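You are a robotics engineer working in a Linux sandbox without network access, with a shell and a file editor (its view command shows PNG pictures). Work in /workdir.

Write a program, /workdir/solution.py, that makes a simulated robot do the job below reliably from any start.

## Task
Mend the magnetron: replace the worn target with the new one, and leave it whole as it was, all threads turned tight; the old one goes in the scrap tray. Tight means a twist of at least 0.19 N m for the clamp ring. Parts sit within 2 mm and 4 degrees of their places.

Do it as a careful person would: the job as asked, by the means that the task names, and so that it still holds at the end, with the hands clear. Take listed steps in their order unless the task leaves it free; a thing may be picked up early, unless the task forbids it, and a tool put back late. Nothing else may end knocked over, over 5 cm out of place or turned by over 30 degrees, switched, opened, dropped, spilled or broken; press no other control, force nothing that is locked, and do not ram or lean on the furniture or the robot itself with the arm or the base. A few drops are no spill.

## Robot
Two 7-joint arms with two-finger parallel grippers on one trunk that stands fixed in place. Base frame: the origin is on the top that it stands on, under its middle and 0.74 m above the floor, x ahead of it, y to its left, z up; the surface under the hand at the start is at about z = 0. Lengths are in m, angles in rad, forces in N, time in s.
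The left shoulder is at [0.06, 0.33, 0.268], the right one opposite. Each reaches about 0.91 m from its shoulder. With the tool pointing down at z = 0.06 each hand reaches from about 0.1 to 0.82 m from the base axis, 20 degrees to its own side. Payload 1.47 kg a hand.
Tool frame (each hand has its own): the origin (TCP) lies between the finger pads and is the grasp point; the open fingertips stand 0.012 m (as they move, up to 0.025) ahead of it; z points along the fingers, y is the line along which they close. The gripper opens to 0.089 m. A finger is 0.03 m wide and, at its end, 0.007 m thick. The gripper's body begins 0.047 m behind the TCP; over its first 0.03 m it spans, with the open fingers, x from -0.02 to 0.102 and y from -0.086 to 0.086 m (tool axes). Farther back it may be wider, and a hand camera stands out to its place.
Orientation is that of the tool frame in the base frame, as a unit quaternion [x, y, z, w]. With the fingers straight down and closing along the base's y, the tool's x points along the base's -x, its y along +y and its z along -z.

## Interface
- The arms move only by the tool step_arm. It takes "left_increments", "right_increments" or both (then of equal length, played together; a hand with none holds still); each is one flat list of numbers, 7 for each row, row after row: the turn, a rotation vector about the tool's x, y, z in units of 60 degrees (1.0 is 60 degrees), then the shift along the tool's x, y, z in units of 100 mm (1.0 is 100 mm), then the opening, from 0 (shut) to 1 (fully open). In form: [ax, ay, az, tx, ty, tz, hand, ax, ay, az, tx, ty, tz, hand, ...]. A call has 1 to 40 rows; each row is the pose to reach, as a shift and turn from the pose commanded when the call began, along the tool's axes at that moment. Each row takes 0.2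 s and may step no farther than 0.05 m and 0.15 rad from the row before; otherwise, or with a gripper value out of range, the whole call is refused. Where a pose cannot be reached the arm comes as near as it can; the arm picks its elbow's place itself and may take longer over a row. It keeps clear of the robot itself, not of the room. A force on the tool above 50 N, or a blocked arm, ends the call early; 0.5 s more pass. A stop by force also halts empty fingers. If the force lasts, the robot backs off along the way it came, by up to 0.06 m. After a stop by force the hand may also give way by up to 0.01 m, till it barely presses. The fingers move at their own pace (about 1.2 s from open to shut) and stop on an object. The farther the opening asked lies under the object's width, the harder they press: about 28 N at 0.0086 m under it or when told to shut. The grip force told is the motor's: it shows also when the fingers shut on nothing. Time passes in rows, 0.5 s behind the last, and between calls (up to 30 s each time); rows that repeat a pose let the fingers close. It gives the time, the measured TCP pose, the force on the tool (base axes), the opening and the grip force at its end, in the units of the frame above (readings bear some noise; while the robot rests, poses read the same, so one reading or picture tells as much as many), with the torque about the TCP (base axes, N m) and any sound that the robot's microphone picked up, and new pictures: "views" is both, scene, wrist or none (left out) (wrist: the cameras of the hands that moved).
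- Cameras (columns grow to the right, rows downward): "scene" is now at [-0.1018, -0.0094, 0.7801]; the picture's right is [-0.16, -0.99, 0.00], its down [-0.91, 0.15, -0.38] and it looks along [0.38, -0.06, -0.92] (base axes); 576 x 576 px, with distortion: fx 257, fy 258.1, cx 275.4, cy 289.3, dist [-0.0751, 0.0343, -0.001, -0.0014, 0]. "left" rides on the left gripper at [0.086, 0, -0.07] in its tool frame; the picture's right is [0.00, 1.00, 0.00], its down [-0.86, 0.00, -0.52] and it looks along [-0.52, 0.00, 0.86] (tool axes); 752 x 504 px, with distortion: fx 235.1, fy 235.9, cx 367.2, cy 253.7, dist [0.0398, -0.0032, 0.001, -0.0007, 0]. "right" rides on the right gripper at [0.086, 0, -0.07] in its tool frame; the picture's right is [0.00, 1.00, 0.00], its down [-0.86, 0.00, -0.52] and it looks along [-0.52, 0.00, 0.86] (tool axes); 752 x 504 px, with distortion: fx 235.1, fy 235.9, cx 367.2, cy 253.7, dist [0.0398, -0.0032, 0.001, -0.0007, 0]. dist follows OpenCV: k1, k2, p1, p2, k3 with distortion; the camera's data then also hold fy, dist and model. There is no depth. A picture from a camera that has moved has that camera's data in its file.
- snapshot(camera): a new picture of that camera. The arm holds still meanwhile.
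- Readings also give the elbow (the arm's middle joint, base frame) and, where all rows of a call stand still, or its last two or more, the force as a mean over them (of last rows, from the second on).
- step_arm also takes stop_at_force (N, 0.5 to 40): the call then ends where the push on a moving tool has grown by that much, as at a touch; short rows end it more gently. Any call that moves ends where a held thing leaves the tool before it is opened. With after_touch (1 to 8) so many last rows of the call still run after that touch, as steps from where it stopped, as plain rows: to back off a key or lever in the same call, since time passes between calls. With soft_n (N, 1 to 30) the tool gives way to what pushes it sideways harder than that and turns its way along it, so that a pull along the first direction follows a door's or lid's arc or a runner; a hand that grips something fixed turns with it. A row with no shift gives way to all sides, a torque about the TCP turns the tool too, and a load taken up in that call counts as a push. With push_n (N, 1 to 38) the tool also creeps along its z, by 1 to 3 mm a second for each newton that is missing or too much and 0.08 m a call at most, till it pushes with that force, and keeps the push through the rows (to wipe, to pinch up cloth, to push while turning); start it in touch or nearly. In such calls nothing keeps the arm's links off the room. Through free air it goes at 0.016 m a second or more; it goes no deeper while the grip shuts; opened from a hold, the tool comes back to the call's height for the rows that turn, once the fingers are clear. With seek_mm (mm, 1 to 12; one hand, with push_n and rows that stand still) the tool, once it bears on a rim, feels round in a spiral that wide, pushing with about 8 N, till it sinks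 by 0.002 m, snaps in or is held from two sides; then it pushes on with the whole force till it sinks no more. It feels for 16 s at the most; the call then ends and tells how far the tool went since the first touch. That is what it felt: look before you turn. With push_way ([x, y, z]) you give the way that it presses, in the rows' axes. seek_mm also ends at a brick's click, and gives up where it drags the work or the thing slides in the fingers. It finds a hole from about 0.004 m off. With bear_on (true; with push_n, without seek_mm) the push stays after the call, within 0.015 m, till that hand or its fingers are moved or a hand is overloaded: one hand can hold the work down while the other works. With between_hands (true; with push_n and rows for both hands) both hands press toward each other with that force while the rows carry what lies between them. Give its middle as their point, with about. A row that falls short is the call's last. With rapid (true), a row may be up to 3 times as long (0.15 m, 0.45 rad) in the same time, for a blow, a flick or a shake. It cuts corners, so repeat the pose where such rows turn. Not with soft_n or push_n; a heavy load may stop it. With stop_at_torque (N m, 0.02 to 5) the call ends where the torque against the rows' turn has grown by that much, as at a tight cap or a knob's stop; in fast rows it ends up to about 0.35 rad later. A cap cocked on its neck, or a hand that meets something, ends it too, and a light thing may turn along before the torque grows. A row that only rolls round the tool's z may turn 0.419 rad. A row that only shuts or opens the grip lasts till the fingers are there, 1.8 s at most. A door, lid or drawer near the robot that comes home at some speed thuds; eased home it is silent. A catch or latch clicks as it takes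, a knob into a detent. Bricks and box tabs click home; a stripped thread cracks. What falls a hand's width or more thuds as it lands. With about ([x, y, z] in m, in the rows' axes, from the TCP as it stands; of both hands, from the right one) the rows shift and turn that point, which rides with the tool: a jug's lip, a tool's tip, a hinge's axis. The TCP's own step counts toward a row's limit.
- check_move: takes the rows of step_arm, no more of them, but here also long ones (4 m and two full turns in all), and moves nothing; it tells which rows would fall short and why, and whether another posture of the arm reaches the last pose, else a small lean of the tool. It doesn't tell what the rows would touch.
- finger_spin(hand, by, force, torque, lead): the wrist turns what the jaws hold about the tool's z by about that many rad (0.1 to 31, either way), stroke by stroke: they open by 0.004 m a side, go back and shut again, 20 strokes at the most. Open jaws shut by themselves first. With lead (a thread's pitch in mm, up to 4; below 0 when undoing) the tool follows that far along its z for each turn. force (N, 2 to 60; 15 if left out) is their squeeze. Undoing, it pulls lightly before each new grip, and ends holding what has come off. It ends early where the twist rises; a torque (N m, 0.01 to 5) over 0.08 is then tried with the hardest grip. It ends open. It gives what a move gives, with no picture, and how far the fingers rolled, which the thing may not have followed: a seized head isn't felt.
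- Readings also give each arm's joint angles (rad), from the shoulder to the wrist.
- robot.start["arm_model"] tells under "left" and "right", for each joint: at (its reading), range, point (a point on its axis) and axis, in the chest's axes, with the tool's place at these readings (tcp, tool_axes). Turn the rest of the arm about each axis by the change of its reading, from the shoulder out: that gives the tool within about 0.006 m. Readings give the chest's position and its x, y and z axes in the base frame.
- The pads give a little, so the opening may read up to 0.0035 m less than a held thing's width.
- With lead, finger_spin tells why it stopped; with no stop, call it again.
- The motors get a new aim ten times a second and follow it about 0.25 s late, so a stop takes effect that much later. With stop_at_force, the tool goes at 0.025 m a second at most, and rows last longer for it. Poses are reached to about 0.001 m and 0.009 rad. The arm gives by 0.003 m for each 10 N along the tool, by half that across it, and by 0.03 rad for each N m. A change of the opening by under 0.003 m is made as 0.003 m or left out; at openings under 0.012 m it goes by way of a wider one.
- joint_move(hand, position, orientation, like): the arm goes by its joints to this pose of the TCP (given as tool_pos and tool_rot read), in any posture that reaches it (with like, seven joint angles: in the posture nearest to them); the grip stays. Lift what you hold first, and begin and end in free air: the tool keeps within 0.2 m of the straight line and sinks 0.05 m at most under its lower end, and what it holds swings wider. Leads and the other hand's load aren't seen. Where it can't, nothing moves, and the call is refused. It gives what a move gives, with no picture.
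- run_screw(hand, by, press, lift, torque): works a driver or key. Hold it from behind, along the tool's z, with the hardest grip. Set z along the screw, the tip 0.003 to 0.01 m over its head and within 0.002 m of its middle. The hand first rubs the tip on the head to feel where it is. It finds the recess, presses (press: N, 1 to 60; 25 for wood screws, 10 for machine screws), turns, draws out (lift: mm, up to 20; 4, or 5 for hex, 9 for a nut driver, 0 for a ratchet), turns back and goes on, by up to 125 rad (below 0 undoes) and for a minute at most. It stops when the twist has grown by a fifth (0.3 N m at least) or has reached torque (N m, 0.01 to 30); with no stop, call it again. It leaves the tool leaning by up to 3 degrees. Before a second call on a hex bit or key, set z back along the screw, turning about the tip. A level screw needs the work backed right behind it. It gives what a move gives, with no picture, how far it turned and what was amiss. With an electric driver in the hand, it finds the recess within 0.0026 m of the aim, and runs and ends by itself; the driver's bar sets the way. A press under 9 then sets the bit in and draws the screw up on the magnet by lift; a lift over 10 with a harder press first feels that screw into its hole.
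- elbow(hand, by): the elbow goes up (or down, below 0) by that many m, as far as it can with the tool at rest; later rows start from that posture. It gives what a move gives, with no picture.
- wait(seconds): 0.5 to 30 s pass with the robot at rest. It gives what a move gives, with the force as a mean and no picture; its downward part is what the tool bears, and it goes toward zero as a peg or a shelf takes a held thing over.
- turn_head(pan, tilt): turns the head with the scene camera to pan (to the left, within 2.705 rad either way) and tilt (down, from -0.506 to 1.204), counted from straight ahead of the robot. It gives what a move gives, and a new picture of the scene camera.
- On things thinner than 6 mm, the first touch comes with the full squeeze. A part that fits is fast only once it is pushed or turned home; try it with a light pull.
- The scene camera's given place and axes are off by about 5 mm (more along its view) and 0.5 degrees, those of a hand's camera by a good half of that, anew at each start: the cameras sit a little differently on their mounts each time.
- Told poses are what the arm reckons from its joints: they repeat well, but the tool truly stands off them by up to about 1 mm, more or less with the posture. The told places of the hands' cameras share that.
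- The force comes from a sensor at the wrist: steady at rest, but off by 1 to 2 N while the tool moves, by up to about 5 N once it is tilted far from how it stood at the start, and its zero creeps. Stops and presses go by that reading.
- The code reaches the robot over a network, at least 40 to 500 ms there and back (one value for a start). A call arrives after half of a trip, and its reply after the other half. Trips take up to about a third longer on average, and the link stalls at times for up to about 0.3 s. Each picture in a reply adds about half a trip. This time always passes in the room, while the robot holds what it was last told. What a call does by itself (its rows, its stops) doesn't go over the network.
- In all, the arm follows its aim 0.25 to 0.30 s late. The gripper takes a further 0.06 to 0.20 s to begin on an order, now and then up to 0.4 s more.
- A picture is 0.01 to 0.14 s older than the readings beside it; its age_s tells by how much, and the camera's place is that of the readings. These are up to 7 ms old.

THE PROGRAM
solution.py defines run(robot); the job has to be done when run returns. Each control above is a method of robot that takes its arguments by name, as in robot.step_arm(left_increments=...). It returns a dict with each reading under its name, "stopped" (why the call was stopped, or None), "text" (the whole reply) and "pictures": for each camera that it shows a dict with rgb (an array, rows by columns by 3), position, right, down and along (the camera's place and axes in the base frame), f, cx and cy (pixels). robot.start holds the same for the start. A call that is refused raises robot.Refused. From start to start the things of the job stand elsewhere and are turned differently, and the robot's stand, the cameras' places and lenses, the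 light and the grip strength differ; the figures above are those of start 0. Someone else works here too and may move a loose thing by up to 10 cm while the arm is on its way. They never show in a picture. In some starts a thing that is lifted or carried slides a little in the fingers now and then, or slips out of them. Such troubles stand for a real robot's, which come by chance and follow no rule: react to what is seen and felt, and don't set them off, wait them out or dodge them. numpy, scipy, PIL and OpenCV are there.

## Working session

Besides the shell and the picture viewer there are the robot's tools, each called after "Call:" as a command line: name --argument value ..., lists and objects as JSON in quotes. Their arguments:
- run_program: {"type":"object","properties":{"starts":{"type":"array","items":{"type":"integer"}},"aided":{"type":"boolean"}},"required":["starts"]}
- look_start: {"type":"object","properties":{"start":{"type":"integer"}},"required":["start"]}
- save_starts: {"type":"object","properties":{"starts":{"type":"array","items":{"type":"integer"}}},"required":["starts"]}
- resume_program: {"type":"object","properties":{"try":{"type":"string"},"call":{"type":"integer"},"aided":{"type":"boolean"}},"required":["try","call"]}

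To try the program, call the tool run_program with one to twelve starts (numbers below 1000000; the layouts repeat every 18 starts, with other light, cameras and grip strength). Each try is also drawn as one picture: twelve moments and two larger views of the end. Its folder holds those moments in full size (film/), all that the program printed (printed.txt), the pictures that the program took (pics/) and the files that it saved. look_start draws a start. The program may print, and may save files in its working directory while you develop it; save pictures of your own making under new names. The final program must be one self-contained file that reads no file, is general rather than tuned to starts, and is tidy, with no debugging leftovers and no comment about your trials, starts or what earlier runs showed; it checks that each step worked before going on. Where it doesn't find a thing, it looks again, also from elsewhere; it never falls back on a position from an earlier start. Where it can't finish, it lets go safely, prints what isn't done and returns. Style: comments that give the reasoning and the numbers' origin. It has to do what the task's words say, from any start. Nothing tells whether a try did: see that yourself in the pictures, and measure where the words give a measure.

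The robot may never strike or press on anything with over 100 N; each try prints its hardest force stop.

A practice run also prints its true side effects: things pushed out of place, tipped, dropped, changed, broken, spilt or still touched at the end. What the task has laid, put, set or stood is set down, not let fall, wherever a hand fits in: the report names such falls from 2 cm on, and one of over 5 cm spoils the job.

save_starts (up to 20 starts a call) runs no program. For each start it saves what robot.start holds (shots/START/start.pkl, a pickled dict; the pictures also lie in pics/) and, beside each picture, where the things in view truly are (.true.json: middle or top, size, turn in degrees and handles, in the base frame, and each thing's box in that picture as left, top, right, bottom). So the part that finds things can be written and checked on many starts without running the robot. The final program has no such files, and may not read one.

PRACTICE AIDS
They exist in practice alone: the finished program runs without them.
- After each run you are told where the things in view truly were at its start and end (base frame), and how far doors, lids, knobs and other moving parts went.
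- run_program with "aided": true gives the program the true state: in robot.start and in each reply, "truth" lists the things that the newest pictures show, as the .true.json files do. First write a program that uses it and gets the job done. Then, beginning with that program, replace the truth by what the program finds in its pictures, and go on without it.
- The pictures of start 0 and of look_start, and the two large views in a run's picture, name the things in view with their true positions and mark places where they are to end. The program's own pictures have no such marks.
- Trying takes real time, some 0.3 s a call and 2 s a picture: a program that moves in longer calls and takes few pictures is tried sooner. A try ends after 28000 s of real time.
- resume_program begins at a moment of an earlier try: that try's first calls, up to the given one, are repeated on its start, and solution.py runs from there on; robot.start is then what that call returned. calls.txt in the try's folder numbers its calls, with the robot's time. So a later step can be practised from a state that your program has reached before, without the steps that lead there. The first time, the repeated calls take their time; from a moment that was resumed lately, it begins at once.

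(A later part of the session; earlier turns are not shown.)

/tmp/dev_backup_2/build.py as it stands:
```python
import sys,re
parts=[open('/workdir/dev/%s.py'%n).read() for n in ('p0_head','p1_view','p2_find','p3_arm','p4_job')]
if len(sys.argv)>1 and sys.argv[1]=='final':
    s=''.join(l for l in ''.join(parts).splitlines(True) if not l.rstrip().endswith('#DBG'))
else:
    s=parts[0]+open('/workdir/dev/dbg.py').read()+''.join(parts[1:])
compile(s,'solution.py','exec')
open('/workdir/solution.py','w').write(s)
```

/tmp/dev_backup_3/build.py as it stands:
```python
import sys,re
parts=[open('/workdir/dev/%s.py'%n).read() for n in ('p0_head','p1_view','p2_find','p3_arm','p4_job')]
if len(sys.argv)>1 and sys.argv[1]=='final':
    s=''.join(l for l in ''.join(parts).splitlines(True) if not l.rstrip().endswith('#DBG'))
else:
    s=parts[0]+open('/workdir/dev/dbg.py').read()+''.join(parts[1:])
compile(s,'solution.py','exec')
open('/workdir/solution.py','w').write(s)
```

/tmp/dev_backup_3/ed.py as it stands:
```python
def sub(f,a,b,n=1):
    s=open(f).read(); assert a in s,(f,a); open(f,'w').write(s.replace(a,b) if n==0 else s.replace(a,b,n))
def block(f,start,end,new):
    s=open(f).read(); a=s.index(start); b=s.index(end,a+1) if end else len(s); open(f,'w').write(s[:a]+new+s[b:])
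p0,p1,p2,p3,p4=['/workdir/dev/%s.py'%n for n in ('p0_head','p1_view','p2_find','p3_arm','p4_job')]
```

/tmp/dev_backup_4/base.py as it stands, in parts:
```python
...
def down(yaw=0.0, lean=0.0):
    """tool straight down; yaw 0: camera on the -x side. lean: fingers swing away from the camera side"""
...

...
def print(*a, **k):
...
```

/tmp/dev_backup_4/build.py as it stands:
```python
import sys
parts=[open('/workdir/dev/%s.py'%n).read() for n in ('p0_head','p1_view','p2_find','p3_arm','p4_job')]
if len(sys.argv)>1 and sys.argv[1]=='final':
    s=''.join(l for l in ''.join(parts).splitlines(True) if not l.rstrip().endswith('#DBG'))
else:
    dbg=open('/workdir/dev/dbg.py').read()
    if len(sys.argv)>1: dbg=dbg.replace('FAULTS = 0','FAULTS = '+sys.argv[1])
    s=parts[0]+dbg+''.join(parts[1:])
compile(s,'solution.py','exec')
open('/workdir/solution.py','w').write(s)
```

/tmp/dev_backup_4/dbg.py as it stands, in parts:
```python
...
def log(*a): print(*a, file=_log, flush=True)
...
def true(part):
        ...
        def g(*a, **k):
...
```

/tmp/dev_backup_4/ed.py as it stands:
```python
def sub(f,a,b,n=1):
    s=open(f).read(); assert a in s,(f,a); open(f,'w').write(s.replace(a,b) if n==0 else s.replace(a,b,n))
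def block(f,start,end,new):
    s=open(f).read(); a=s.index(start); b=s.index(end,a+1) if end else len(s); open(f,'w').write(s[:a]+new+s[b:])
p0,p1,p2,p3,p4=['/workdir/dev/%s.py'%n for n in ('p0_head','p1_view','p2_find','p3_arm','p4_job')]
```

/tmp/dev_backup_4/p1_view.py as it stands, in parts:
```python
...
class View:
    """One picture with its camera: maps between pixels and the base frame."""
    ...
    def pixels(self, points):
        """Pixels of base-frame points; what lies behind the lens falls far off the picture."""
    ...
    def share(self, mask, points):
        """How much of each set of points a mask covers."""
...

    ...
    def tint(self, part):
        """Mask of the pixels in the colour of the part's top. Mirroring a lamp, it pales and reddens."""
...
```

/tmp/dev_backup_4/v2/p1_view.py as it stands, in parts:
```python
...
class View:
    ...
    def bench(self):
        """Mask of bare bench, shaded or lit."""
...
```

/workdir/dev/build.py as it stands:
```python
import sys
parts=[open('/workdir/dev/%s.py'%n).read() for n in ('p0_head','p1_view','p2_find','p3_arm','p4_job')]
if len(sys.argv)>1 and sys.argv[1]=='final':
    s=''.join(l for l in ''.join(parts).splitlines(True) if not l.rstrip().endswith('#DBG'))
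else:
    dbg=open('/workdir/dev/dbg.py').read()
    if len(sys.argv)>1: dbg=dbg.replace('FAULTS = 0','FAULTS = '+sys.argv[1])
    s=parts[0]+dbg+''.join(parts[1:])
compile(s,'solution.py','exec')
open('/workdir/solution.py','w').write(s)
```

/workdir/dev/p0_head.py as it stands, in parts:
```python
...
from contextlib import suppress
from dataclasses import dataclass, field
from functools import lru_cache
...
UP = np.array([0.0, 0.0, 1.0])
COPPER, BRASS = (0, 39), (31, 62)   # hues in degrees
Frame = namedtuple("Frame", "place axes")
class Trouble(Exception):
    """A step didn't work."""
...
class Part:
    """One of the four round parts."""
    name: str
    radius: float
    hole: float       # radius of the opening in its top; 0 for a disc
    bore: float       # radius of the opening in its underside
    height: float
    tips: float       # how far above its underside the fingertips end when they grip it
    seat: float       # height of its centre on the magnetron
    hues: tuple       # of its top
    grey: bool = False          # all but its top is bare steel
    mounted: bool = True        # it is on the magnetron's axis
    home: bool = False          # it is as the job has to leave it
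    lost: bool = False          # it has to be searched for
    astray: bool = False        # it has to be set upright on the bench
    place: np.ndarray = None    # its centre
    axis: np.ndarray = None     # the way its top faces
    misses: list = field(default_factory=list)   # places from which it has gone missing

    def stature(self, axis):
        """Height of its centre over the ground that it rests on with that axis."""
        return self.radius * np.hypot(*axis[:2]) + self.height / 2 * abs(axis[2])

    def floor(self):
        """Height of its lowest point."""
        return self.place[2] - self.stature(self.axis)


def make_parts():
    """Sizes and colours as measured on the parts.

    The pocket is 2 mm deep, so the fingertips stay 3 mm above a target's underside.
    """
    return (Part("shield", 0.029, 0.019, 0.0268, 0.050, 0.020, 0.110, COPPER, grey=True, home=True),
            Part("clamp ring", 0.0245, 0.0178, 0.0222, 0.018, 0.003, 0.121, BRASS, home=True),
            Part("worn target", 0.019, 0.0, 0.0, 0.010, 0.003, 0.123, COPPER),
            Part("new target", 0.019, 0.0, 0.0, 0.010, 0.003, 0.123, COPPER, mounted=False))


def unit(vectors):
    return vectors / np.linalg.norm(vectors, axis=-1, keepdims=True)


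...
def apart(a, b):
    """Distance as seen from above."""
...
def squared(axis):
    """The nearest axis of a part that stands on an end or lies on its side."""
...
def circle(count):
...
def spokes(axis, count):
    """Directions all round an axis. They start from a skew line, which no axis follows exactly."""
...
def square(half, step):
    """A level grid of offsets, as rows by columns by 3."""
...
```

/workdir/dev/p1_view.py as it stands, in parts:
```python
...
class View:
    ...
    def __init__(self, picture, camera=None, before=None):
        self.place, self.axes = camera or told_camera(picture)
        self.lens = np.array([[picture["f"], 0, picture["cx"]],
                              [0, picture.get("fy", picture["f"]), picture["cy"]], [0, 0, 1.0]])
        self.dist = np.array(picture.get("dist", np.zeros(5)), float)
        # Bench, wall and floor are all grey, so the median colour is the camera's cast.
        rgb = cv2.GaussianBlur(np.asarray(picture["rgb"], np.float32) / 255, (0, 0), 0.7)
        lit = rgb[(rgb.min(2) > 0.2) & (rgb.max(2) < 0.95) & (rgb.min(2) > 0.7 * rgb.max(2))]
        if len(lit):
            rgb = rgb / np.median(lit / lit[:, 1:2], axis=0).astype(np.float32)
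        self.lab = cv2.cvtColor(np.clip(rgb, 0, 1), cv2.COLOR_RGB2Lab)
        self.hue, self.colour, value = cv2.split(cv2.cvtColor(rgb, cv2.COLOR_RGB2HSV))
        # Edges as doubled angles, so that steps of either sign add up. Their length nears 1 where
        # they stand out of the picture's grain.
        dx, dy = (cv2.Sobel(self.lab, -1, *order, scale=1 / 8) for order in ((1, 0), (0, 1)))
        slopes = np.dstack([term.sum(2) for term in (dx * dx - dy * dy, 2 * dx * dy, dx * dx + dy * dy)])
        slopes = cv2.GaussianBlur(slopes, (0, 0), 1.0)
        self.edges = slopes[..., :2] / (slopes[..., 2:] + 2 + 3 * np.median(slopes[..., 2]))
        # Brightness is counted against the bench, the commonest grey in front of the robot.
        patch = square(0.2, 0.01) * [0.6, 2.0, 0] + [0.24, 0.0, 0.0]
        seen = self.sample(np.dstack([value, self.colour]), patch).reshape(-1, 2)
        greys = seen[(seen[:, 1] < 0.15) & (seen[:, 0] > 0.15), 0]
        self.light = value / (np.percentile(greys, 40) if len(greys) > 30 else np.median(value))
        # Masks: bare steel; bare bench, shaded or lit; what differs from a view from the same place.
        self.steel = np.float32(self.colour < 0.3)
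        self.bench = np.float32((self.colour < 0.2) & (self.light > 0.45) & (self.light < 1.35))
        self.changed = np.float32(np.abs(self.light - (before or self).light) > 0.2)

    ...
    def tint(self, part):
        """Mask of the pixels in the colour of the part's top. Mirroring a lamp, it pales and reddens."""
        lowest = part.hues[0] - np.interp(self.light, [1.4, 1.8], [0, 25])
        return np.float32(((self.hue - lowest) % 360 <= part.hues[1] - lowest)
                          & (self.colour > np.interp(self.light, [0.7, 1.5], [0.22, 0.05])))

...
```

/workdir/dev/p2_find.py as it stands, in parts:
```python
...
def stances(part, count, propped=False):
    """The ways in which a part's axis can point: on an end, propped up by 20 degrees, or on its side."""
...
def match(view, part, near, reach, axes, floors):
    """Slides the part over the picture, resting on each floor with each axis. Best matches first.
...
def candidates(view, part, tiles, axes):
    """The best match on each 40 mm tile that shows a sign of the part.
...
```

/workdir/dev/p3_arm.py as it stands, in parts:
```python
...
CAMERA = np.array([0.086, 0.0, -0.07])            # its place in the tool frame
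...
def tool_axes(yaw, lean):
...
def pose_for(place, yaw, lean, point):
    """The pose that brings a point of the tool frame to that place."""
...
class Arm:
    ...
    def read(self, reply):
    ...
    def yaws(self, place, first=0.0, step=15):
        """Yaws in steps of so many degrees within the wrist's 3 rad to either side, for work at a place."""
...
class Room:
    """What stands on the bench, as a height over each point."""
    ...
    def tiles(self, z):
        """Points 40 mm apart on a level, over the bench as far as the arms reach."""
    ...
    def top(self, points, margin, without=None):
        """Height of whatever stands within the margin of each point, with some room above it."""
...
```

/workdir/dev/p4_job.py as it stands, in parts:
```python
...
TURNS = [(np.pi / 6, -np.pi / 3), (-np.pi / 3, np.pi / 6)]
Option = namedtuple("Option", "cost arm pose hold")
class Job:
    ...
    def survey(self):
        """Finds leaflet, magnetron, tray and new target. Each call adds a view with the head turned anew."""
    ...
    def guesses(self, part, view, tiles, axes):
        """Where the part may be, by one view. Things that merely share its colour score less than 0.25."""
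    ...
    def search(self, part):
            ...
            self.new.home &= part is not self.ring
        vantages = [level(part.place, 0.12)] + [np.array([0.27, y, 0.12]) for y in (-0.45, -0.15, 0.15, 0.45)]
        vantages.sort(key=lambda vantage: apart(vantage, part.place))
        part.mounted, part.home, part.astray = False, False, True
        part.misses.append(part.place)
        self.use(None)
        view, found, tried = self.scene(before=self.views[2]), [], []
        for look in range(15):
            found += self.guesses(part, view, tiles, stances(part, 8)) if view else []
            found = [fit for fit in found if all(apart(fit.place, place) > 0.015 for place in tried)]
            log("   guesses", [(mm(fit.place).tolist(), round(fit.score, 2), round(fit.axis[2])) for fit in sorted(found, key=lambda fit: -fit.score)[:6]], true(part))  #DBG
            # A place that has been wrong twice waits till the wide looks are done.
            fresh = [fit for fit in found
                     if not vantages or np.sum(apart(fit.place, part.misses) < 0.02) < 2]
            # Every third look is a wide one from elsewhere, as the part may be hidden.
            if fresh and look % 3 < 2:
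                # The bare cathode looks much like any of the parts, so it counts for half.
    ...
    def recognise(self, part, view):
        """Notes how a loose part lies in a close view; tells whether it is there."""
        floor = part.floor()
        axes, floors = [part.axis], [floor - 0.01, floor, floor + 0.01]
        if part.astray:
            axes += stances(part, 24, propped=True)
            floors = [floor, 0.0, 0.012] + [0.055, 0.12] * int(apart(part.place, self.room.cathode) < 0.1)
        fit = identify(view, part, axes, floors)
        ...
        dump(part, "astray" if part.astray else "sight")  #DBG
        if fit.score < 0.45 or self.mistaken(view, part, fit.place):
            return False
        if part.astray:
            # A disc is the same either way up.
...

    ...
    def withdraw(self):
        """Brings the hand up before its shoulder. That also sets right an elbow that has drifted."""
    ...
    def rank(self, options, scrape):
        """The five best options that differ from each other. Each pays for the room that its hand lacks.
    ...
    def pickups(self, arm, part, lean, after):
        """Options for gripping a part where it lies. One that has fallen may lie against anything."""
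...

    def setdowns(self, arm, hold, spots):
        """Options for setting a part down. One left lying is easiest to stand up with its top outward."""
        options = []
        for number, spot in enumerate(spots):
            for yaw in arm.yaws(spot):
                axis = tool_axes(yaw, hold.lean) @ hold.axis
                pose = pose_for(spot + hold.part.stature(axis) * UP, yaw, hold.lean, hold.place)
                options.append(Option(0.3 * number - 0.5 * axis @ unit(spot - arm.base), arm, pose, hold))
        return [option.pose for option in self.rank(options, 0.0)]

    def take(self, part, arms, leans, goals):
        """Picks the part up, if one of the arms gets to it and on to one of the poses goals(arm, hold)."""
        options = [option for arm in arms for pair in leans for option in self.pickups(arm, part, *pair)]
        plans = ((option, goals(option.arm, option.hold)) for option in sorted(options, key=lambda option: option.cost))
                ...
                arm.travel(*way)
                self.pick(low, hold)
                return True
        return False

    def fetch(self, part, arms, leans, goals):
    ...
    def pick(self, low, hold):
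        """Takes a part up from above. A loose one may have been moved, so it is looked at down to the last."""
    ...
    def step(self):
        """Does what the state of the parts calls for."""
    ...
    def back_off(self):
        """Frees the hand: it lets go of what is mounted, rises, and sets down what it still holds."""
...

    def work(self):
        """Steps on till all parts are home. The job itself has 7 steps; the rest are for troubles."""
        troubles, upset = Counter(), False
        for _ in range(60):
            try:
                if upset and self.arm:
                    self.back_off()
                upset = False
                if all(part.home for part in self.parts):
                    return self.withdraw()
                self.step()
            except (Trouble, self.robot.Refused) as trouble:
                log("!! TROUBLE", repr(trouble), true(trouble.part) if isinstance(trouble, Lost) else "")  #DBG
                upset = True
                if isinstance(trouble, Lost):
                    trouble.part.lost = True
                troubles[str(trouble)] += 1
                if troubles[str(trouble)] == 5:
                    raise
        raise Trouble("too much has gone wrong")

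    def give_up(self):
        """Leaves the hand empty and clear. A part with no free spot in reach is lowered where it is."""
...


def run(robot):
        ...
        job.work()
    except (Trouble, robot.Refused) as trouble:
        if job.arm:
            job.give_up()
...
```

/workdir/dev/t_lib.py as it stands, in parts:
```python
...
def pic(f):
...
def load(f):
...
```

View /tmp/a.png

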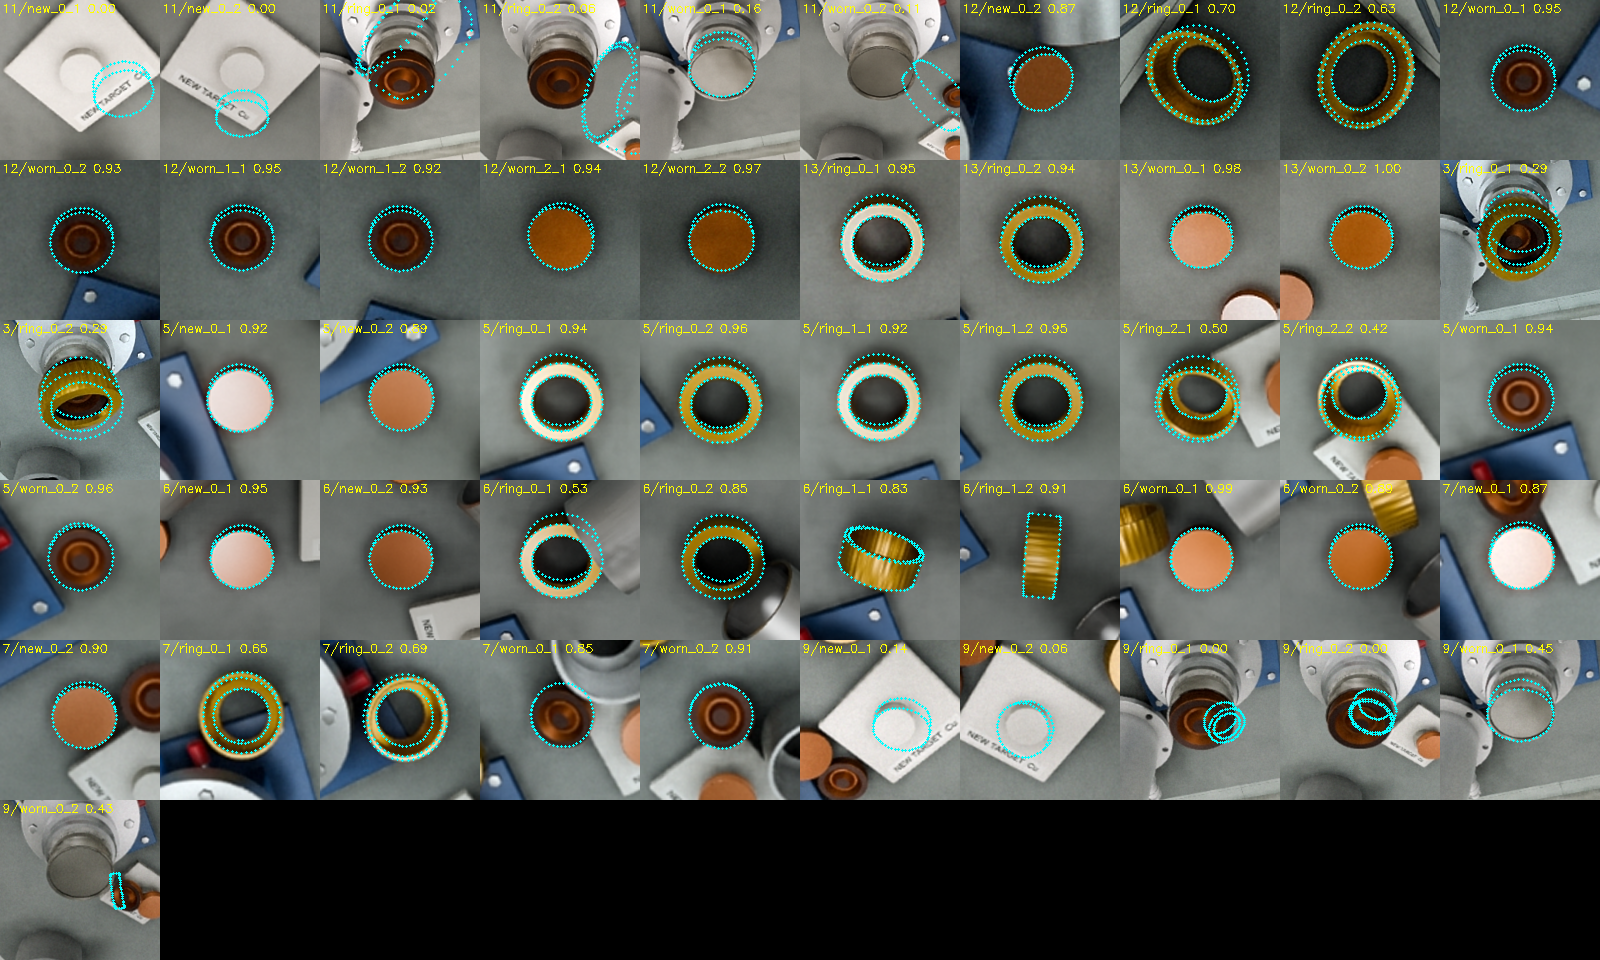

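```bash
cd /workdir && cat > /tmp/x.py <<'EOF'
exec(open('/workdir/dev/t_lib.py').read())
for f in sorted(glob.glob('runs/02[12]_start*/dump*.pkl')):
    d=pickle.load(open(f,'rb'))
    if d['part']!='worn target' or not d['truth'] or d['truth']['tilt']>5: continue
    d,v,t,part=load(f)
    c=np.array(t['centre'])
    pts=np.vstack([d['place']*0+c+0.005*UP+r*circle(24) for r in (0.003,0.008,0.012,0.015)])
    uv=v.pixels(pts).round().astype(int)
    if uv.min()<0 or uv[:,1].max()>503 or uv[:,0].max()>751: continue
    h=(v.hue[uv[:,1],uv[:,0]]+180)%360-180; s=v.colour[uv[:,1],uv[:,0]]; l=v.light[uv[:,1],uv[:,0]]
    H=(v.hue+180)%360-180; red=(H>-25)&(H<9)&(v.colour>0.6)
    print(f[5:],'hue',np.percentile(h,[5,25,50,95]).round(),'sat',np.percentile(s,[5,50,95]).round(2),'light',np.percentile(l,[5,50,95]).round(2),'tray',red.sum(),np.percentile(H[red],[5,50,75,95]).round() if red.sum()>3000 else '')
EOF
python3 /tmp/x.py
```

```text
021_start1/dump_168.pkl hue [15. 18. 21. 26.] sat [0.56 0.89 0.99] light [0.26 0.41 0.78] tray 41380 [-2. -1. -0.  0.]
021_start1/dump_173.pkl hue [15. 17. 19. 25.] sat [0.6  0.91 1.  ] light [0.26 0.41 0.88] tray 43103 [-2. -1. -0.  0.]
021_start1/dump_175.pkl hue [11. 14. 18. 24.] sat [0.73 0.95 1.  ] light [0.12 0.29 0.74] tray 45238 [-2. -1. -0.  1.]
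021_start1/dump_188.pkl hue [13. 16. 19. 24.] sat [0.46 0.89 1.  ] light [0.28 0.45 0.75] tray 61 
021_start1/dump_200.pkl hue [12. 15. 19. 24.] sat [0.44 0.85 0.99] light [0.5  0.58 1.05] tray 82 
021_start1/dump_202.pkl hue [12. 15. 18. 24.] sat [0.45 0.93 1.  ] light [0.38 0.49 0.88] tray 88 
021_start1/dump_218.pkl hue [14. 16. 19. 25.] sat [0.51 0.9  0.99] light [0.29 0.41 0.8 ] tray 19951 [-3. -1. -0.  1.]
021_start10/dump_243.pkl hue [ 1. 14. 20. 24.] sat [0.48 0.85 0.99] light [0.55 0.71 1.29] tray 20470 [-2. -1. -0.  0.]
021_start16/dump_152.pkl hue [15. 16. 19. 25.] sat [0.52 0.88 1.  ] light [0.36 0.49 0.76] tray 21900 [-1. -0.  0.  1.]
021_start2/dump_153.pkl hue [13. 16. 19. 24.] sat [0.5  0.87 1.  ] light [0.39 0.52 0.8 ] tray 23029 [-1. -1. -0.  0.]
022_start22/dump_159.pkl hue [ 7. 16. 20. 25.] sat [0.53 0.9  1.  ] light [0.29 0.42 0.83] tray 17881 [-2. -1. -0.  1.]
022_start23/dump_265.pkl hue [13. 15. 18. 25.] sat [0.54 0.84 0.99] light [0.32 0.4  0.89] tray 17336 [-2. -1. -0.  1.]
022_start26/dump_161.pkl hue [15. 18. 20. 26.] sat [0.51 0.89 1.  ] light [0.35 0.48 0.92] tray 44036 [-1. -0.  0.  1.]
022_start26/dump_173.pkl hue [14. 18. 21. 25.] sat [0.5  0.89 1.  ] light [0.35 0.52 0.79] tray 15080 [-2. -0. -0.  1.]
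022_start26/dump_175.pkl hue [15. 18. 21. 25.] sat [0.51 0.91 1.  ] light [0.26 0.44 0.7 ] tray 29671 [-2. -1. -0.  1.]
```

```bash
cd /workdir && python3 - <<'EOF'
exec(open('dev/ed.py').read())
sub(p0,'COPPER, BRASS = (0, 39), (31, 62)   # hues in degrees','COPPER, BRASS = (7, 39), (31, 62)   # hues in degrees; the tray\'s red lies at 0')
sub(p1,'[1.4, 1.8], [0, 25]','[1.4, 1.8], [0, 30]')
sub(p0,'''    grey: bool = False ''','''    sure: float       # score that the part beats in a close view, and other things don't
    grey: bool = False ''')
block(p0,'    return (Part("shield"','\n\ndef unit','''    return (Part("shield", 0.029, 0.019, 0.0268, 0.050, 0.020, 0.110, COPPER, 0.5, grey=True, home=True),
            Part("clamp ring", 0.0245, 0.0178, 0.0222, 0.018, 0.003, 0.121, BRASS, 0.33, home=True),
            Part("worn target", 0.019, 0.0, 0.0, 0.010, 0.003, 0.123, COPPER, 0.55),
            Part("new target", 0.019, 0.0, 0.0, 0.010, 0.003, 0.123, COPPER, 0.55, mounted=False))
''')
sub(p4,'fit.score < 0.45 or','fit.score < part.sure or')
sub(p4,'[0.055, 0.12] * int(','[0.055, 0.11, 0.125] * int(')
sub(p1,'''        # Masks: bare steel; bare bench, shaded or lit; what differs from a view from the same place.
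''','''        # Masks: bare steel; bare bench, shaded or lit; what differs from an earlier view from the
        # same place, or else from bare bench.
''')
sub(p1,'''np.float32(np.abs(self.light - (before or self).light) > 0.2)''','''np.float32(np.abs(self.light - before.light) > 0.2) if before else 1 - self.bench''')
EOF
python3 dev/build.py
cat > /tmp/x.py <<'EOF'
exec(open('/workdir/dev/t_lib.py').read())
for run in sorted(glob.glob('runs/018_start*')):
  job=Job.__new__(Job); job.shield,job.ring,job.worn,job.new=job.parts=make_parts(); job.room=Room(job.parts); job.duds=[]; job.arm=None
  fs=sorted(glob.glob(run+'/pics/0[0-9][0-9]_*.png')); fs=[f for f in fs if not f.split('/')[-1].startswith('000')][:3]
  views=[View(pic(f)) for f in fs]
  job.views=views[:2]; job.scene=lambda *a,**k: views[2]
  class A: base=np.zeros(3)
  job.arms=[A,A]; t0=time.time(); job.survey(); print('%.1fs'%(time.time()-t0))
  for f in sorted(glob.glob(run+'/drop_shield_0_[01].pkl')):
    d=pickle.load(open(f,'rb')); p,A=d['tool']
    v=View(d['picture'],Frame(p+A@(CAMERA-(d['bias'] if d.get('bias') is not None else 0)),A@d['camera_axes']))
    t=d['truth'].get('ground shield'); c=np.array(t['centre']); part=job.shield; part.lost=True
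    for n in (8,16):
        t0=time.time(); g=sorted(job.guesses(part,v,job.room.tiles(0),stances(part,n)),key=lambda f:-f.score)
        print(f[9:],n,t['tilt'],'cam z %.2f'%v.place[2],[('%.2f'%x.score,int(apart(x.place,c)*1000)) for x in g[:9]],'%.1fs'%(time.time()-t0))
EOF
python3 /tmp/x.py | grep -v '^leaf\|^tray'
```

```text
found shield [([157.3, 200.0], 0.78), ([150.8, 200.0], 0.69), ([155.5, 200.0], 0.78)] None
found new target [([163.9, -47.1], 0.84), ([160.0, -52.3], 0.83), ([158.8, -55.1], 0.88)] None
3.0s
start11/drop_shield_0_0.pkl 8 177 cam z 0.37 [('0.94', 6), ('0.50', 548), ('0.50', 544), ('0.49', 397), ('0.48', 168), ('0.48', 393), ('0.47', 457), ('0.46', 389), ('0.46', 552)] 4.9s
start11/drop_shield_0_0.pkl 16 177 cam z 0.37 [('0.94', 6), ('0.50', 548), ('0.50', 544), ('0.49', 397), ('0.48', 168), ('0.48', 393), ('0.47', 457), ('0.46', 389), ('0.46', 552)] 8.9s
start11/drop_shield_0_1.pkl 8 177 cam z 0.18 [('0.83', 6), ('0.46', 225), ('0.44', 404), ('0.43', 389), ('0.40', 430), ('0.38', 206), ('0.37', 243), ('0.36', 376), ('0.36', 424)] 5.6s
start11/drop_shield_0_1.pkl 16 177 cam z 0.18 [('0.83', 6), ('0.49', 160), ('0.46', 225), ('0.44', 404), ('0.43', 207), ('0.43', 389), ('0.41', 199), ('0.40', 430), ('0.37', 243)] 10.7s
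found shield [([149.8, -200.0], 0.62), ([147.1, -200.0], 0.79), ([156.1, -196.1], 0.72)] None
found new target [([275.8, -350.0], 0.73), ([270.4, -355.7], 0.89), ([275.2, -353.6], 0.68)] None
3.6s
start12/drop_shield_0_0.pkl 8 90 cam z 0.36 [('0.52', 780), ('0.51', 349), ('0.48', 771), ('0.47', 741), ('0.45', 338), ('0.45', 319), ('0.44', 677), ('0.42', 720), ('0.42', 759)] 5.5s
start12/drop_shield_0_0.pkl 16 90 cam z 0.36 [('0.52', 780), ('0.51', 349), ('0.48', 771), ('0.47', 741), ('0.45', 338), ('0.45', 319), ('0.44', 677), ('0.44', 4), ('0.43', 698)] 9.6s
start12/drop_shield_0_1.pkl 8 90 cam z 0.22 [('0.50', 340), ('0.49', 390), ('0.47', 277), ('0.45', 366), ('0.41', 309), ('0.39', 254), ('0.34', 9), ('0.34', 578), ('0.34', 252)] 7.4s
start12/drop_shield_0_1.pkl 16 90 cam z 0.22 [('0.50', 340), ('0.49', 390), ('0.47', 277), ('0.45', 366), ('0.41', 309), ('0.39', 254), ('0.39', 218), ('0.38', 2), ('0.36', 238)] 13.6s
found shield [([156.7, 206.5], 0.77), ([152.1, 192.5], 0.69), ([152.6, 198.2], 0.75)] None
found new target [([168.2, 43.4], 0.88), ([160.0, 27.1], 0.81), ([160.0, 22.6], 0.9)] None
2.9s
start13/drop_shield_0_0.pkl 8 90 cam z 0.38 [('0.51', 168), ('0.50', 584), ('0.49', 501), ('0.48', 525), ('0.47', 427), ('0.47', 11), ('0.46', 559), ('0.46', 499), ('0.45', 8)] 3.9s
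start13/drop_shield_0_0.pkl 16 90 cam z 0.38 [('0.51', 168), ('0.50', 584), ('0.49', 501), ('0.48', 525), ('0.47', 427), ('0.47', 11), ('0.46', 559), ('0.46', 499), ('0.45', 8)] 7.2s
start13/drop_shield_0_1.pkl 8 90 cam z 0.18 [('0.42', 226), ('0.41', 2), ('0.37', 191), ('0.36', 189), ('0.36', 190), ('0.36', 371), ('0.32', 195), ('0.31', 263), ('0.31', 6)] 4.9s
start13/drop_shield_0_1.pkl 16 90 cam z 0.18 [('0.44', 161), ('0.42', 226), ('0.41', 2), ('0.40', 151), ('0.37', 191), ('0.36', 189), ('0.36', 190), ('0.36', 371), ('0.31', 263)] 8.7s
found shield [([143.7, 199.2], 0.79), ([154.4, 191.3], 0.69), ([152.8, 200.0], 0.74)] None
found new target [([204.1, 16.2], 0.89), ([212.3, 8.0], 0.83), ([208.6, 16.2], 0.89)] None
3.2s
start3/drop_shield_0_0.pkl 8 10 cam z 0.38 [('0.64', 4), ('0.62', 4), ('0.52', 571), ('0.51', 345), ('0.50', 510), ('0.49', 549), ('0.49', 417), ('0.48', 475), ('0.47', 190)] 4.3s
start3/drop_shield_0_0.pkl 16 10 cam z 0.38 [('0.64', 4), ('0.62', 4), ('0.52', 571), ('0.51', 345), ('0.50', 510), ('0.49', 549), ('0.49', 417), ('0.48', 475), ('0.47', 190)] 7.5s
start3/drop_shield_0_1.pkl 8 10 cam z 0.19 [('0.67', 4), ('0.64', 3), ('0.39', 173), ('0.38', 553), ('0.38', 546), ('0.36', 577), ('0.35', 176), ('0.35', 198), ('0.34', 572)] 5.9s
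start3/drop_shield_0_1.pkl 16 10 cam z 0.19 [('0.67', 4), ('0.64', 3), ('0.42', 136), ('0.42', 550), ('0.40', 149), ('0.39', 173), ('0.38', 553), ('0.38', 178), ('0.37', 33)] 10.4s
found shield [([156.2, 200.3], 0.77), ([148.3, 203.5], 0.71), ([152.9, 203.5], 0.78)] None
found new target [([219.4, -27.6], 0.87), ([215.4, -31.6], 0.8), ([211.6, -31.5], 0.91)] None
3.1s
start5/drop_shield_0_0.pkl 8 180 cam z 0.37 [('0.86', 2), ('0.70', 5), ('0.53', 623), ('0.51', 516), ('0.50', 388), ('0.50', 463), ('0.50', 572), ('0.49', 436), ('0.48', 370)] 4.3s
start5/drop_shield_0_0.pkl 16 180 cam z 0.37 [('0.86', 2), ('0.70', 5), ('0.53', 623), ('0.51', 516), ('0.50', 388), ('0.50', 463), ('0.50', 572), ('0.49', 436), ('0.48', 370)] 8.5s
start5/drop_shield_0_1.pkl 8 180 cam z 0.18 [('0.86', 1), ('0.55', 6), ('0.53', 291), ('0.46', 252), ('0.40', 257), ('0.37', 365), ('0.35', 392), ('0.34', 126), ('0.34', 221)] 6.2s
start5/drop_shield_0_1.pkl 16 180 cam z 0.18 [('0.86', 1), ('0.55', 6), ('0.53', 291), ('0.52', 179), ('0.46', 252), ('0.40', 257), ('0.37', 365), ('0.37', 213), ('0.35', 392)] 11.2s
found shield [([153.5, 200.0], 0.74), ([158.1, 204.6], 0.71), ([153.5, 196.3], 0.75)] None
found new target [([203.4, -56.6], 0.85), ([207.7, -57.0], 0.79), ([199.5, -60.8], 0.9)] None
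3.5s
start6/drop_shield_0_0.pkl 8 90 cam z 0.37 [('0.53', 421), ('0.52', 237), ('0.51', 567), ('0.51', 406), ('0.51', 510), ('0.50', 358), ('0.50', 288), ('0.49', 452), ('0.48', 371)] 6.2s
start6/drop_shield_0_0.pkl 16 90 cam z 0.37 [('0.71', 2), ('0.68', 2), ('0.53', 421), ('0.53', 332), ('0.52', 237), ('0.51', 567), ('0.51', 406), ('0.51', 510), ('0.50', 358)] 11.2s
start6/drop_shield_0_1.pkl 8 90 cam z 0.18 [('0.51', 211), ('0.44', 238), ('0.41', 122), ('0.41', 104), ('0.38', 187), ('0.38', 300), ('0.37', 106), ('0.37', 244), ('0.35', 41)] 6.6s
start6/drop_shield_0_1.pkl 16 90 cam z 0.18 [('0.63', 1), ('0.58', 2), ('0.51', 211), ('0.44', 238), ('0.41', 122), ('0.41', 173), ('0.41', 104), ('0.40', 167), ('0.38', 300)] 11.6s
found shield [([150.2, 200.0], 0.78), ([159.5, 186.1], 0.66), ([158.7, 204.2], 0.71)] None
found new target [([203.9, 36.1], 0.88), ([212.3, 27.7], 0.83), ([203.9, 40.7], 0.88)] None
3.4s
start7/drop_shield_0_0.pkl 8 180 cam z 0.38 [('0.79', 4), ('0.52', 573), ('0.52', 380), ('0.51', 2), ('0.51', 225), ('0.50', 530), ('0.49', 277), ('0.49', 326), ('0.48', 569)] 5.3s
start7/drop_shield_0_0.pkl 16 180 cam z 0.38 [('0.79', 4), ('0.52', 573), ('0.52', 380), ('0.51', 2), ('0.51', 225), ('0.50', 530), ('0.50', 332), ('0.49', 277), ('0.49', 326)] 9.2s
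start7/drop_shield_0_1.pkl 8 180 cam z 0.19 [('0.78', 3), ('0.41', 175), ('0.41', 16), ('0.40', 243), ('0.38', 79), ('0.38', 205), ('0.37', 80), ('0.36', 292), ('0.36', 192)] 5.2s
start7/drop_shield_0_1.pkl 16 180 cam z 0.19 [('0.78', 3), ('0.41', 16), ('0.41', 175), ('0.40', 243), ('0.40', 479), ('0.38', 79), ('0.38', 524), ('0.38', 79), ('0.38', 205)] 8.8s
found shield [([153.5, 203.3], 0.77), ([153.5, 193.9], 0.66), ([157.2, 210.8], 0.77)] None
found new target [([190.8, 62.1], 0.88), ([186.9, 49.6], 0.83), ([186.9, 62.3], 0.91)] None
3.1s
start9/drop_shield_0_0.pkl 8 0 cam z 0.37 [('0.88', 328), ('0.82', 326), ('0.50', 247), ('0.48', 614), ('0.47', 526), ('0.47', 193), ('0.47', 135), ('0.47', 557), ('0.46', 655)] 4.3s
start9/drop_shield_0_0.pkl 16 0 cam z 0.37 [('0.88', 328), ('0.82', 326), ('0.50', 247), ('0.48', 614), ('0.47', 526), ('0.47', 193), ('0.47', 135), ('0.47', 557), ('0.46', 655)] 7.6s
start9/drop_shield_0_1.pkl 8 0 cam z 0.23 [('0.40', 222), ('0.36', 184), ('0.35', 76), ('0.34', 268), ('0.33', 124), ('0.33', 246), ('0.33', 435), ('0.33', 275), ('0.32', 75)] 6.3s
start9/drop_shield_0_1.pkl 16 0 cam z 0.23 [('0.54', 187), ('0.48', 226), ('0.46', 285), ('0.37', 216), ('0.36', 184), ('0.35', 428), ('0.35', 76), ('0.34', 288), ('0.33', 124)] 11.0s
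```

```bash
cd /workdir && python3 - <<'EOF'
exec(open('dev/ed.py').read())
block(p2,'def candidates(','def right_end','''def candidates(view, part, tiles, axes):
    """The best match on each 40 mm tile that shows a sign of the part: its colour, or else a change."""
    def weighed(fit):
        # The robot is grey, too, but unlike the shield it doesn't have bench all round it.
        around = fit.place + 0.048 * spokes(unit(view.place - fit.place), 32)
        alone = view.share(view.bench, around) if part.grey and fit.place[2] < 0.05 else 1.0
        covered = view.share(signs, fit.place + square(part.radius, 0.002).reshape(-1, 3))
        return fit._replace(score=fit.score * alone * min(4 * covered, 1))

    signs = np.maximum(view.tint(part), view.changed * part.grey)
    middles = tiles + UP * part.height / 2
    shown = view.share(signs, middles[:, None] + square(0.036, 0.003).reshape(-1, 3)) > 0.04
    return [weighed(match(view, part, middle, 0.02, axes, [middle[2] - part.height / 2])[0])
            for middle in middles[shown]]


''')
EOF
python3 dev/build.py; sed -i 's/for n in (8,16)/for n in (16,)/' /tmp/x.py; timeout 500 python3 /tmp/x.py | grep -v '^leaf\|^tray\|^found'
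```

```text
2.9s
start11/drop_shield_0_0.pkl 16 177 cam z 0.37 [('0.94', 6), ('0.45', 17), ('0.42', 168), ('0.41', 169), ('0.36', 10), ('0.31', 393), ('0.31', 397), ('0.29', 389), ('0.28', 224)] 8.5s
start11/drop_shield_0_1.pkl 16 177 cam z 0.18 [('0.83', 6), ('0.37', 160), ('0.36', 6), ('0.31', 15), ('0.30', 225), ('0.29', 144), ('0.28', 381), ('0.28', 198), ('0.27', 149)] 8.8s
3.3s
start12/drop_shield_0_0.pkl 16 90 cam z 0.36 [('0.31', 4), ('0.28', 50), ('0.26', 97), ('0.25', 145)] 9.6s
start12/drop_shield_0_1.pkl 16 90 cam z 0.22 [('0.26', 2)] 13.2s
2.9s
start13/drop_shield_0_0.pkl 16 90 cam z 0.38 [('0.47', 11), ('0.45', 8), ('0.44', 168), ('0.41', 3), ('0.40', 168), ('0.33', 9), ('0.29', 254), ('0.28', 341), ('0.28', 174)] 6.7s
start13/drop_shield_0_1.pkl 16 90 cam z 0.18 [('0.41', 2), ('0.31', 6), ('0.31', 161), ('0.30', 145), ('0.30', 9), ('0.29', 191), ('0.28', 189), ('0.28', 190), ('0.28', 151)] 7.9s
3.1s
start3/drop_shield_0_0.pkl 16 10 cam z 0.38 [('0.46', 4), ('0.46', 4), ('0.36', 66), ('0.35', 65), ('0.32', 150), ('0.31', 190), ('0.29', 381), ('0.28', 216), ('0.28', 222)] 7.2s
start3/drop_shield_0_1.pkl 16 10 cam z 0.19 [('0.52', 3), ('0.51', 4), ('0.34', 136), ('0.30', 149)] 9.8s
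3.0s
start5/drop_shield_0_0.pkl 16 180 cam z 0.37 [('0.86', 2), ('0.70', 5), ('0.45', 7), ('0.40', 10), ('0.32', 370), ('0.31', 412), ('0.27', 388), ('0.25', 305), ('0.25', 416)] 7.6s
start5/drop_shield_0_1.pkl 16 180 cam z 0.18 [('0.86', 1), ('0.55', 6), ('0.34', 6), ('0.33', 179), ('0.30', 126), ('0.26', 291), ('0.26', 12), ('0.25', 252)] 9.4s
3.2s
start6/drop_shield_0_0.pkl 16 90 cam z 0.37 [('0.71', 2), ('0.68', 2), ('0.33', 237), ('0.28', 11), ('0.28', 109), ('0.27', 19), ('0.27', 202), ('0.26', 107), ('0.26', 197)] 9.4s
start6/drop_shield_0_1.pkl 16 90 cam z 0.18 [('0.63', 1), ('0.58', 2), ('0.33', 41), ('0.29', 81), ('0.28', 122), ('0.28', 95), ('0.26', 173), ('0.26', 167)] 9.5s
3.0s
start7/drop_shield_0_0.pkl 16 180 cam z 0.38 [('0.63', 4), ('0.40', 2), ('0.33', 155), ('0.31', 31), ('0.30', 225), ('0.30', 157), ('0.29', 71), ('0.26', 81), ('0.25', 192)] 8.3s
start7/drop_shield_0_1.pkl 16 180 cam z 0.19 [('0.61', 3), ('0.29', 16), ('0.27', 177), ('0.26', 79), ('0.26', 79)] 8.9s
3.0s
start9/drop_shield_0_0.pkl 16 0 cam z 0.37 [('0.88', 328), ('0.82', 326), ('0.44', 319), ('0.43', 318), ('0.36', 171), ('0.32', 167), ('0.30', 135), ('0.26', 127)] 7.3s
start9/drop_shield_0_1.pkl 16 0 cam z 0.23 [('0.38', 187), ('0.32', 124), ('0.27', 171)] 10.3s
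```

```bash
cd /workdir && grep -n "without\|hold.part)\|hold and hold.part\|margin, part)" dev/p3_arm.py dev/p4_job.py | grep -v DBG
```

```text
dev/p3_arm.py:312:    def top(self, points, margin, without=None):
dev/p3_arm.py:320:                   part.place[2] + part.stature(part.axis) + 0.008) for part in self.parts if part is not without]
dev/p3_arm.py:325:    def sunk(self, hands, margin, without=None):
dev/p3_arm.py:328:        return (self.top(hands, margin, without) - hands[..., 2]).max(-1)
dev/p3_arm.py:339:        need = poses[:, 2] + np.maximum(self.sunk(hands, 0.012, hold and hold.part), 0)
dev/p3_arm.py:359:        space = np.sum([self.top(spots, margin, part) == 0 for margin in margins], axis=0)
dev/p4_job.py:255:        sunk = np.array([self.room.sunk(hands, margin, options[0].hold.part) for margin in (0.003, 0.012, 0.025)])
dev/p4_job.py:382:        self.put(self.parking(self.arm, self.arm.hold.part))
```

```bash
cd /workdir && python3 - <<'EOF'
exec(open('dev/ed.py').read())
sub(p0,'from dataclasses import dataclass, field','from dataclasses import dataclass, field, replace')
sub(p3,'for part in self.parts if part is not without]','for part in self.parts if part.name != without]')
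sub(p3,'hold and hold.part), 0)','hold and hold.part.name), 0)')
sub(p3,'self.top(spots, margin, part) == 0','self.top(spots, margin, part.name) == 0')
sub(p4,'options[0].hold.part) for margin','options[0].hold.part.name) for margin')
sub(p4,'self.guesses(part, view, tiles, stances(part, 8))','self.guesses(part, view, tiles, stances(part, 16))')
block(p4,'    def setdowns(','    def take(','''    def setdowns(self, arm, hold, spots):
        """Poses for setting a part down. One left lying needs room for the hand that will stand it up."""
        options = []
        for number, spot in enumerate(spots):
            for yaw in arm.yaws(spot):
                axis, cost = squared(tool_axes(yaw, hold.lean) @ hold.axis), 0.3 * number
                then = replace(hold.part, place=spot + hold.part.stature(axis) * UP, axis=axis, astray=False)
                if axis[2] == 0:
                    cost += min([10] + [best.cost for pair in TURNS for best in self.pickups(arm, then, *pair)])
                options.append(Option(cost, arm, pose_for(then.place, yaw, hold.lean, hold.place), hold))
        return [option.pose for option in self.rank(options, 0.0)]

''')
sub(p4,'''                self.pick(low, hold)
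                return True
''','''                self.pick(low, hold)
                return True
            self.failed.append(low)
''')
block(p4,'    def work(self):','    def give_up','''    def work(self):
        """Steps on till all parts are home. The job itself has 7 steps; the rest are for troubles."""
        troubles, upset = Counter(), False
        for _ in range(80):
            try:
                if upset and self.arm:
                    self.back_off()
                upset = False
                if all(part.home for part in self.parts):
                    return self.withdraw()
                self.step()
            except (Trouble, self.robot.Refused) as trouble:
                log("!! TROUBLE", repr(trouble), true(trouble.part) if isinstance(trouble, Lost) else "")  #DBG
                upset = True
                if isinstance(trouble, Lost):
                    trouble.part.lost = True
                troubles[str(trouble)] += 1
                if troubles[str(trouble)] == 8:
                    raise
        raise Trouble("too much has gone wrong")

''')
sub(p4,'''    except (Trouble, robot.Refused) as trouble:
        if job.arm:''','''    except Exception as trouble:   # whatever ends the work, the hand has to let go safely
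        import traceback; traceback.print_exc()  #DBG
        if job.arm:''')
EOF
python3 dev/build.py 2 && python3 dev/lint.py | head -3
```

```text
undefined []
unused []
self? []
```

Call:
run_program --starts '[21,30,18,25,27,28]' --aided true

```text
start 21: the program ran to its end; ended at 2185 s after 825 calls; force stops 0; side effects: none; picture: runs/023_start21/film.png
truly, at the start (base frame, m): new target middle [0.21, 0.013, 0.023], turned -79.0 degrees; clamp ring middle [0.15, 0.2, 0.121], turned -90.0 degrees; ground shield middle [0.15, 0.2, 0.11], turned -90.0 degrees; worn target middle [0.15, 0.2, 0.123], turned -90.0 degrees; scrap top [0.19, 0.44, 0.004], turned -90.0 degrees; leaflet middle [0.443, 0.252, 0.133], turned -97.0 degrees; scrap tray middle [0.19, 0.44, 0.011], turned -90.0 degrees; vacuum fitting middle [0.552, 0.644, 0.02], turned -93.0 degrees; swab tub middle [0.548, 0.738, 0.069], turned -93.0 degrees; target rest middle [0.207, 0.012, 0.009], turned -79.0 degrees
truly, at the end (base frame, m): 
Traceback (most recent call last):
  File "solution.py", line 1545, in run
    job.work()
    ~~~~~~~~^^
  File "solution.py", line 1520, in work
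    self.step()
    ~~~~~~~~~^^
  File "solution.py", line 1483, in step
    self.search(lost[0])
    ~~~~~~~~~~~^^^^^^^^^
  File "solution.py", line 965, in search
    view = self.view_over(vantages.pop(0)) if vantages else None
           ~~~~~~~~~~~~~~^^^^^^^^^^^^^^^^^
  File "solution.py", line 931, in view_over
    arm.travel(*way)
    ~~~~~~~~~~^^^^^^
  File "solution.py", line 634, in travel
    stopped = self.move(*poses, **options)
  File "solution.py", line 621, in move
    raise Short("the %s arm falls short" % self.side)
<run_path>.Short: the right arm falls short
Stopped: the right arm falls short. Not done: scrapping the worn target, fitting the new target, tightening the clamp ring on it, pressing the shield home.

start 30: the program ran to its end; ended at 726 s after 390 calls; force stops 0; side effects: none; picture: runs/023_start30/film.png
truly, at the start (base frame, m): new target middle [0.273, -0.355, 0.023], turned -93.0 degrees; clamp ring middle [0.15, -0.2, 0.121], turned -90.0 degrees; ground shield middle [0.15, -0.2, 0.11], turned -90.0 degrees; worn target middle [0.15, -0.2, 0.123], turned -90.0 degrees; scrap top [0.19, 0.04, 0.004], turned -90.0 degrees; leaflet middle [0.467, -0.257, 0.133], turned -100.0 degrees; target rest middle [0.27, -0.355, 0.009], turned -93.0 degrees; scrap tray middle [0.19, 0.04, 0.011], turned -90.0 degrees
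truly, at the end (base frame, m): new target middle [0.15, -0.2, 0.123], turned -3.0 degrees; clamp ring middle [0.15, -0.2, 0.121], turned -11.0 degrees; ground shield middle [0.15, -0.2, 0.11], turned -148.0 degrees; worn target middle [0.194, 0.04, 0.009], turned -45.0 degrees; scrap top [0.19, 0.04, 0.004], turned -90.0 degrees; swab tub middle [0.548, 0.338, 0.069], turned -93.0 degrees

start 18: the program ran to its end; ended at 873 s after 459 calls; force stops 0; side effects: none; picture: runs/023_start18/film.png
truly, at the start (base frame, m): new target middle [0.273, -0.216, 0.023], turned -113.0 degrees; clamp ring middle [0.15, -0.1, 0.121], turned -90.0 degrees; ground shield middle [0.15, -0.1, 0.11], turned -90.0 degrees; worn target middle [0.15, -0.1, 0.123], turned -90.0 degrees; scrap top [0.19, 0.14, 0.004], turned -90.0 degrees; leaflet middle [0.487, -0.003, 0.133], turned -85.0 degrees; target rest middle [0.27, -0.215, 0.009], turned -113.0 degrees; scrap tray middle [0.19, 0.14, 0.011], turned -90.0 degrees
truly, at the end (base frame, m): new target middle [0.15, -0.1, 0.123], turned -23.0 degrees; clamp ring middle [0.15, -0.1, 0.121], turned 4.0 degrees; ground shield middle [0.15, -0.1, 0.11], turned -104.0 degrees; worn target middle [0.19, 0.147, 0.009], turned -45.0 degrees; scrap top [0.19, 0.14, 0.004], turned -90.0 degrees; swab tub middle [0.548, 0.438, 0.069], turned -93.0 degrees

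start 25: the program ran to its end; ended at 1195 s after 577 calls; force stops 0; side effects: none; picture: runs/023_start25/film.png
truly, at the start (base frame, m): new target middle [0.2, 0.036, 0.023], turned -78.0 degrees; clamp ring middle [0.15, 0.2, 0.121], turned -90.0 degrees; ground shield middle [0.15, 0.2, 0.11], turned -90.0 degrees; worn target middle [0.15, 0.2, 0.123], turned -90.0 degrees; scrap top [0.19, 0.44, 0.004], turned -90.0 degrees; leaflet middle [0.439, 0.278, 0.133], turned -100.0 degrees; vacuum fitting middle [0.552, 0.644, 0.02], turned -93.0 degrees; swab tub middle [0.548, 0.738, 0.069], turned -93.0 degrees; scrap tray middle [0.19, 0.44, 0.011], turned -90.0 degrees; target rest middle [0.198, 0.035, 0.009], turned -78.0 degrees
truly, at the end (base frame, m): new target middle [0.15, 0.2, 0.123], turned 109.0 degrees; clamp ring middle [0.15, 0.2, 0.121], turned 11.0 degrees; ground shield middle [0.15, 0.2, 0.11], turned -90.0 degrees; worn target middle [0.199, 0.462, 0.009], turned -111.0 degrees; scrap top [0.19, 0.44, 0.004], turned -90.0 degrees

start 27: the program ran to its end; ended at 1064 s after 540 calls; force stops 0; side effects: none; picture: runs/023_start27/film.png
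truly, at the start (base frame, m): new target middle [0.184, 0.054, 0.023], turned -75.0 degrees; clamp ring middle [0.15, 0.2, 0.121], turned -90.0 degrees; ground shield middle [0.15, 0.2, 0.11], turned -90.0 degrees; worn target middle [0.15, 0.2, 0.123], turned -90.0 degrees; leaflet middle [0.406, 0.26, 0.133], turned -101.0 degrees; target rest middle [0.181, 0.053, 0.009], turned -75.0 degrees; vacuum fitting middle [0.552, 0.644, 0.02], turned -93.0 degrees; swab tub middle [0.548, 0.738, 0.069], turned -93.0 degrees
truly, at the end (base frame, m): new target middle [0.15, 0.2, 0.123], turned 50.0 degrees; clamp ring middle [0.15, 0.2, 0.121], turned -40.0 degrees; ground shield middle [0.15, 0.2, 0.11], turned -87.0 degrees; worn target middle [0.199, 0.46, 0.009], turned -31.0 degrees; scrap top [0.19, 0.44, 0.004], turned -90.0 degrees

start 28: the program ran to its end; ended at 3037 s after 1578 calls; force stops 0; side effects: none; picture: runs/023_start28/film.png
truly, at the start (base frame, m): new target middle [0.097, -0.215, 0.023], turned -122.0 degrees; clamp ring middle [0.15, 0.0, 0.121], turned -90.0 degrees; ground shield middle [0.15, 0.0, 0.11], turned -90.0 degrees; worn target middle [0.15, 0.0, 0.123], turned -90.0 degrees; scrap top [0.19, 0.24, 0.004], turned -90.0 degrees; leaflet middle [0.492, -0.118, 0.133], turned -91.0 degrees; scrap tray middle [0.19, 0.24, 0.011], turned -90.0 degrees
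truly, at the end (base frame, m): new target middle [0.097, -0.215, 0.023], turned -122.0 degrees; clamp ring middle [0.36, 0.2, 0.009], turned 131.0 degrees; ground shield middle [0.3, -0.12, 0.025], turned -10.0 degrees; worn target middle [0.209, 0.208, 0.009], turned 148.0 degrees; scrap top [0.191, 0.241, 0.004], turned -89.0 degrees; leaflet middle [0.492, -0.118, 0.133], turned -91.0 degrees
Traceback (most recent call last):
  File "solution.py", line 1545, in run
    job.work()
    ~~~~~~~~^^
  File "solution.py", line 1520, in work
    self.step()
    ~~~~~~~~~^^
  File "solution.py", line 1483, in step
    self.search(lost[0])
    ~~~~~~~~~~~^^^^^^^^^
  File "solution.py", line 967, in search
    raise Trouble("the %s is nowhere in sight" % part.name)
<run_path>.Trouble: the worn target is nowhere in sight
Stopped: the worn target is nowhere in sight. Not done: scrapping the worn target, fitting the new target, tightening the clamp ring on it, pressing the shield home.
```

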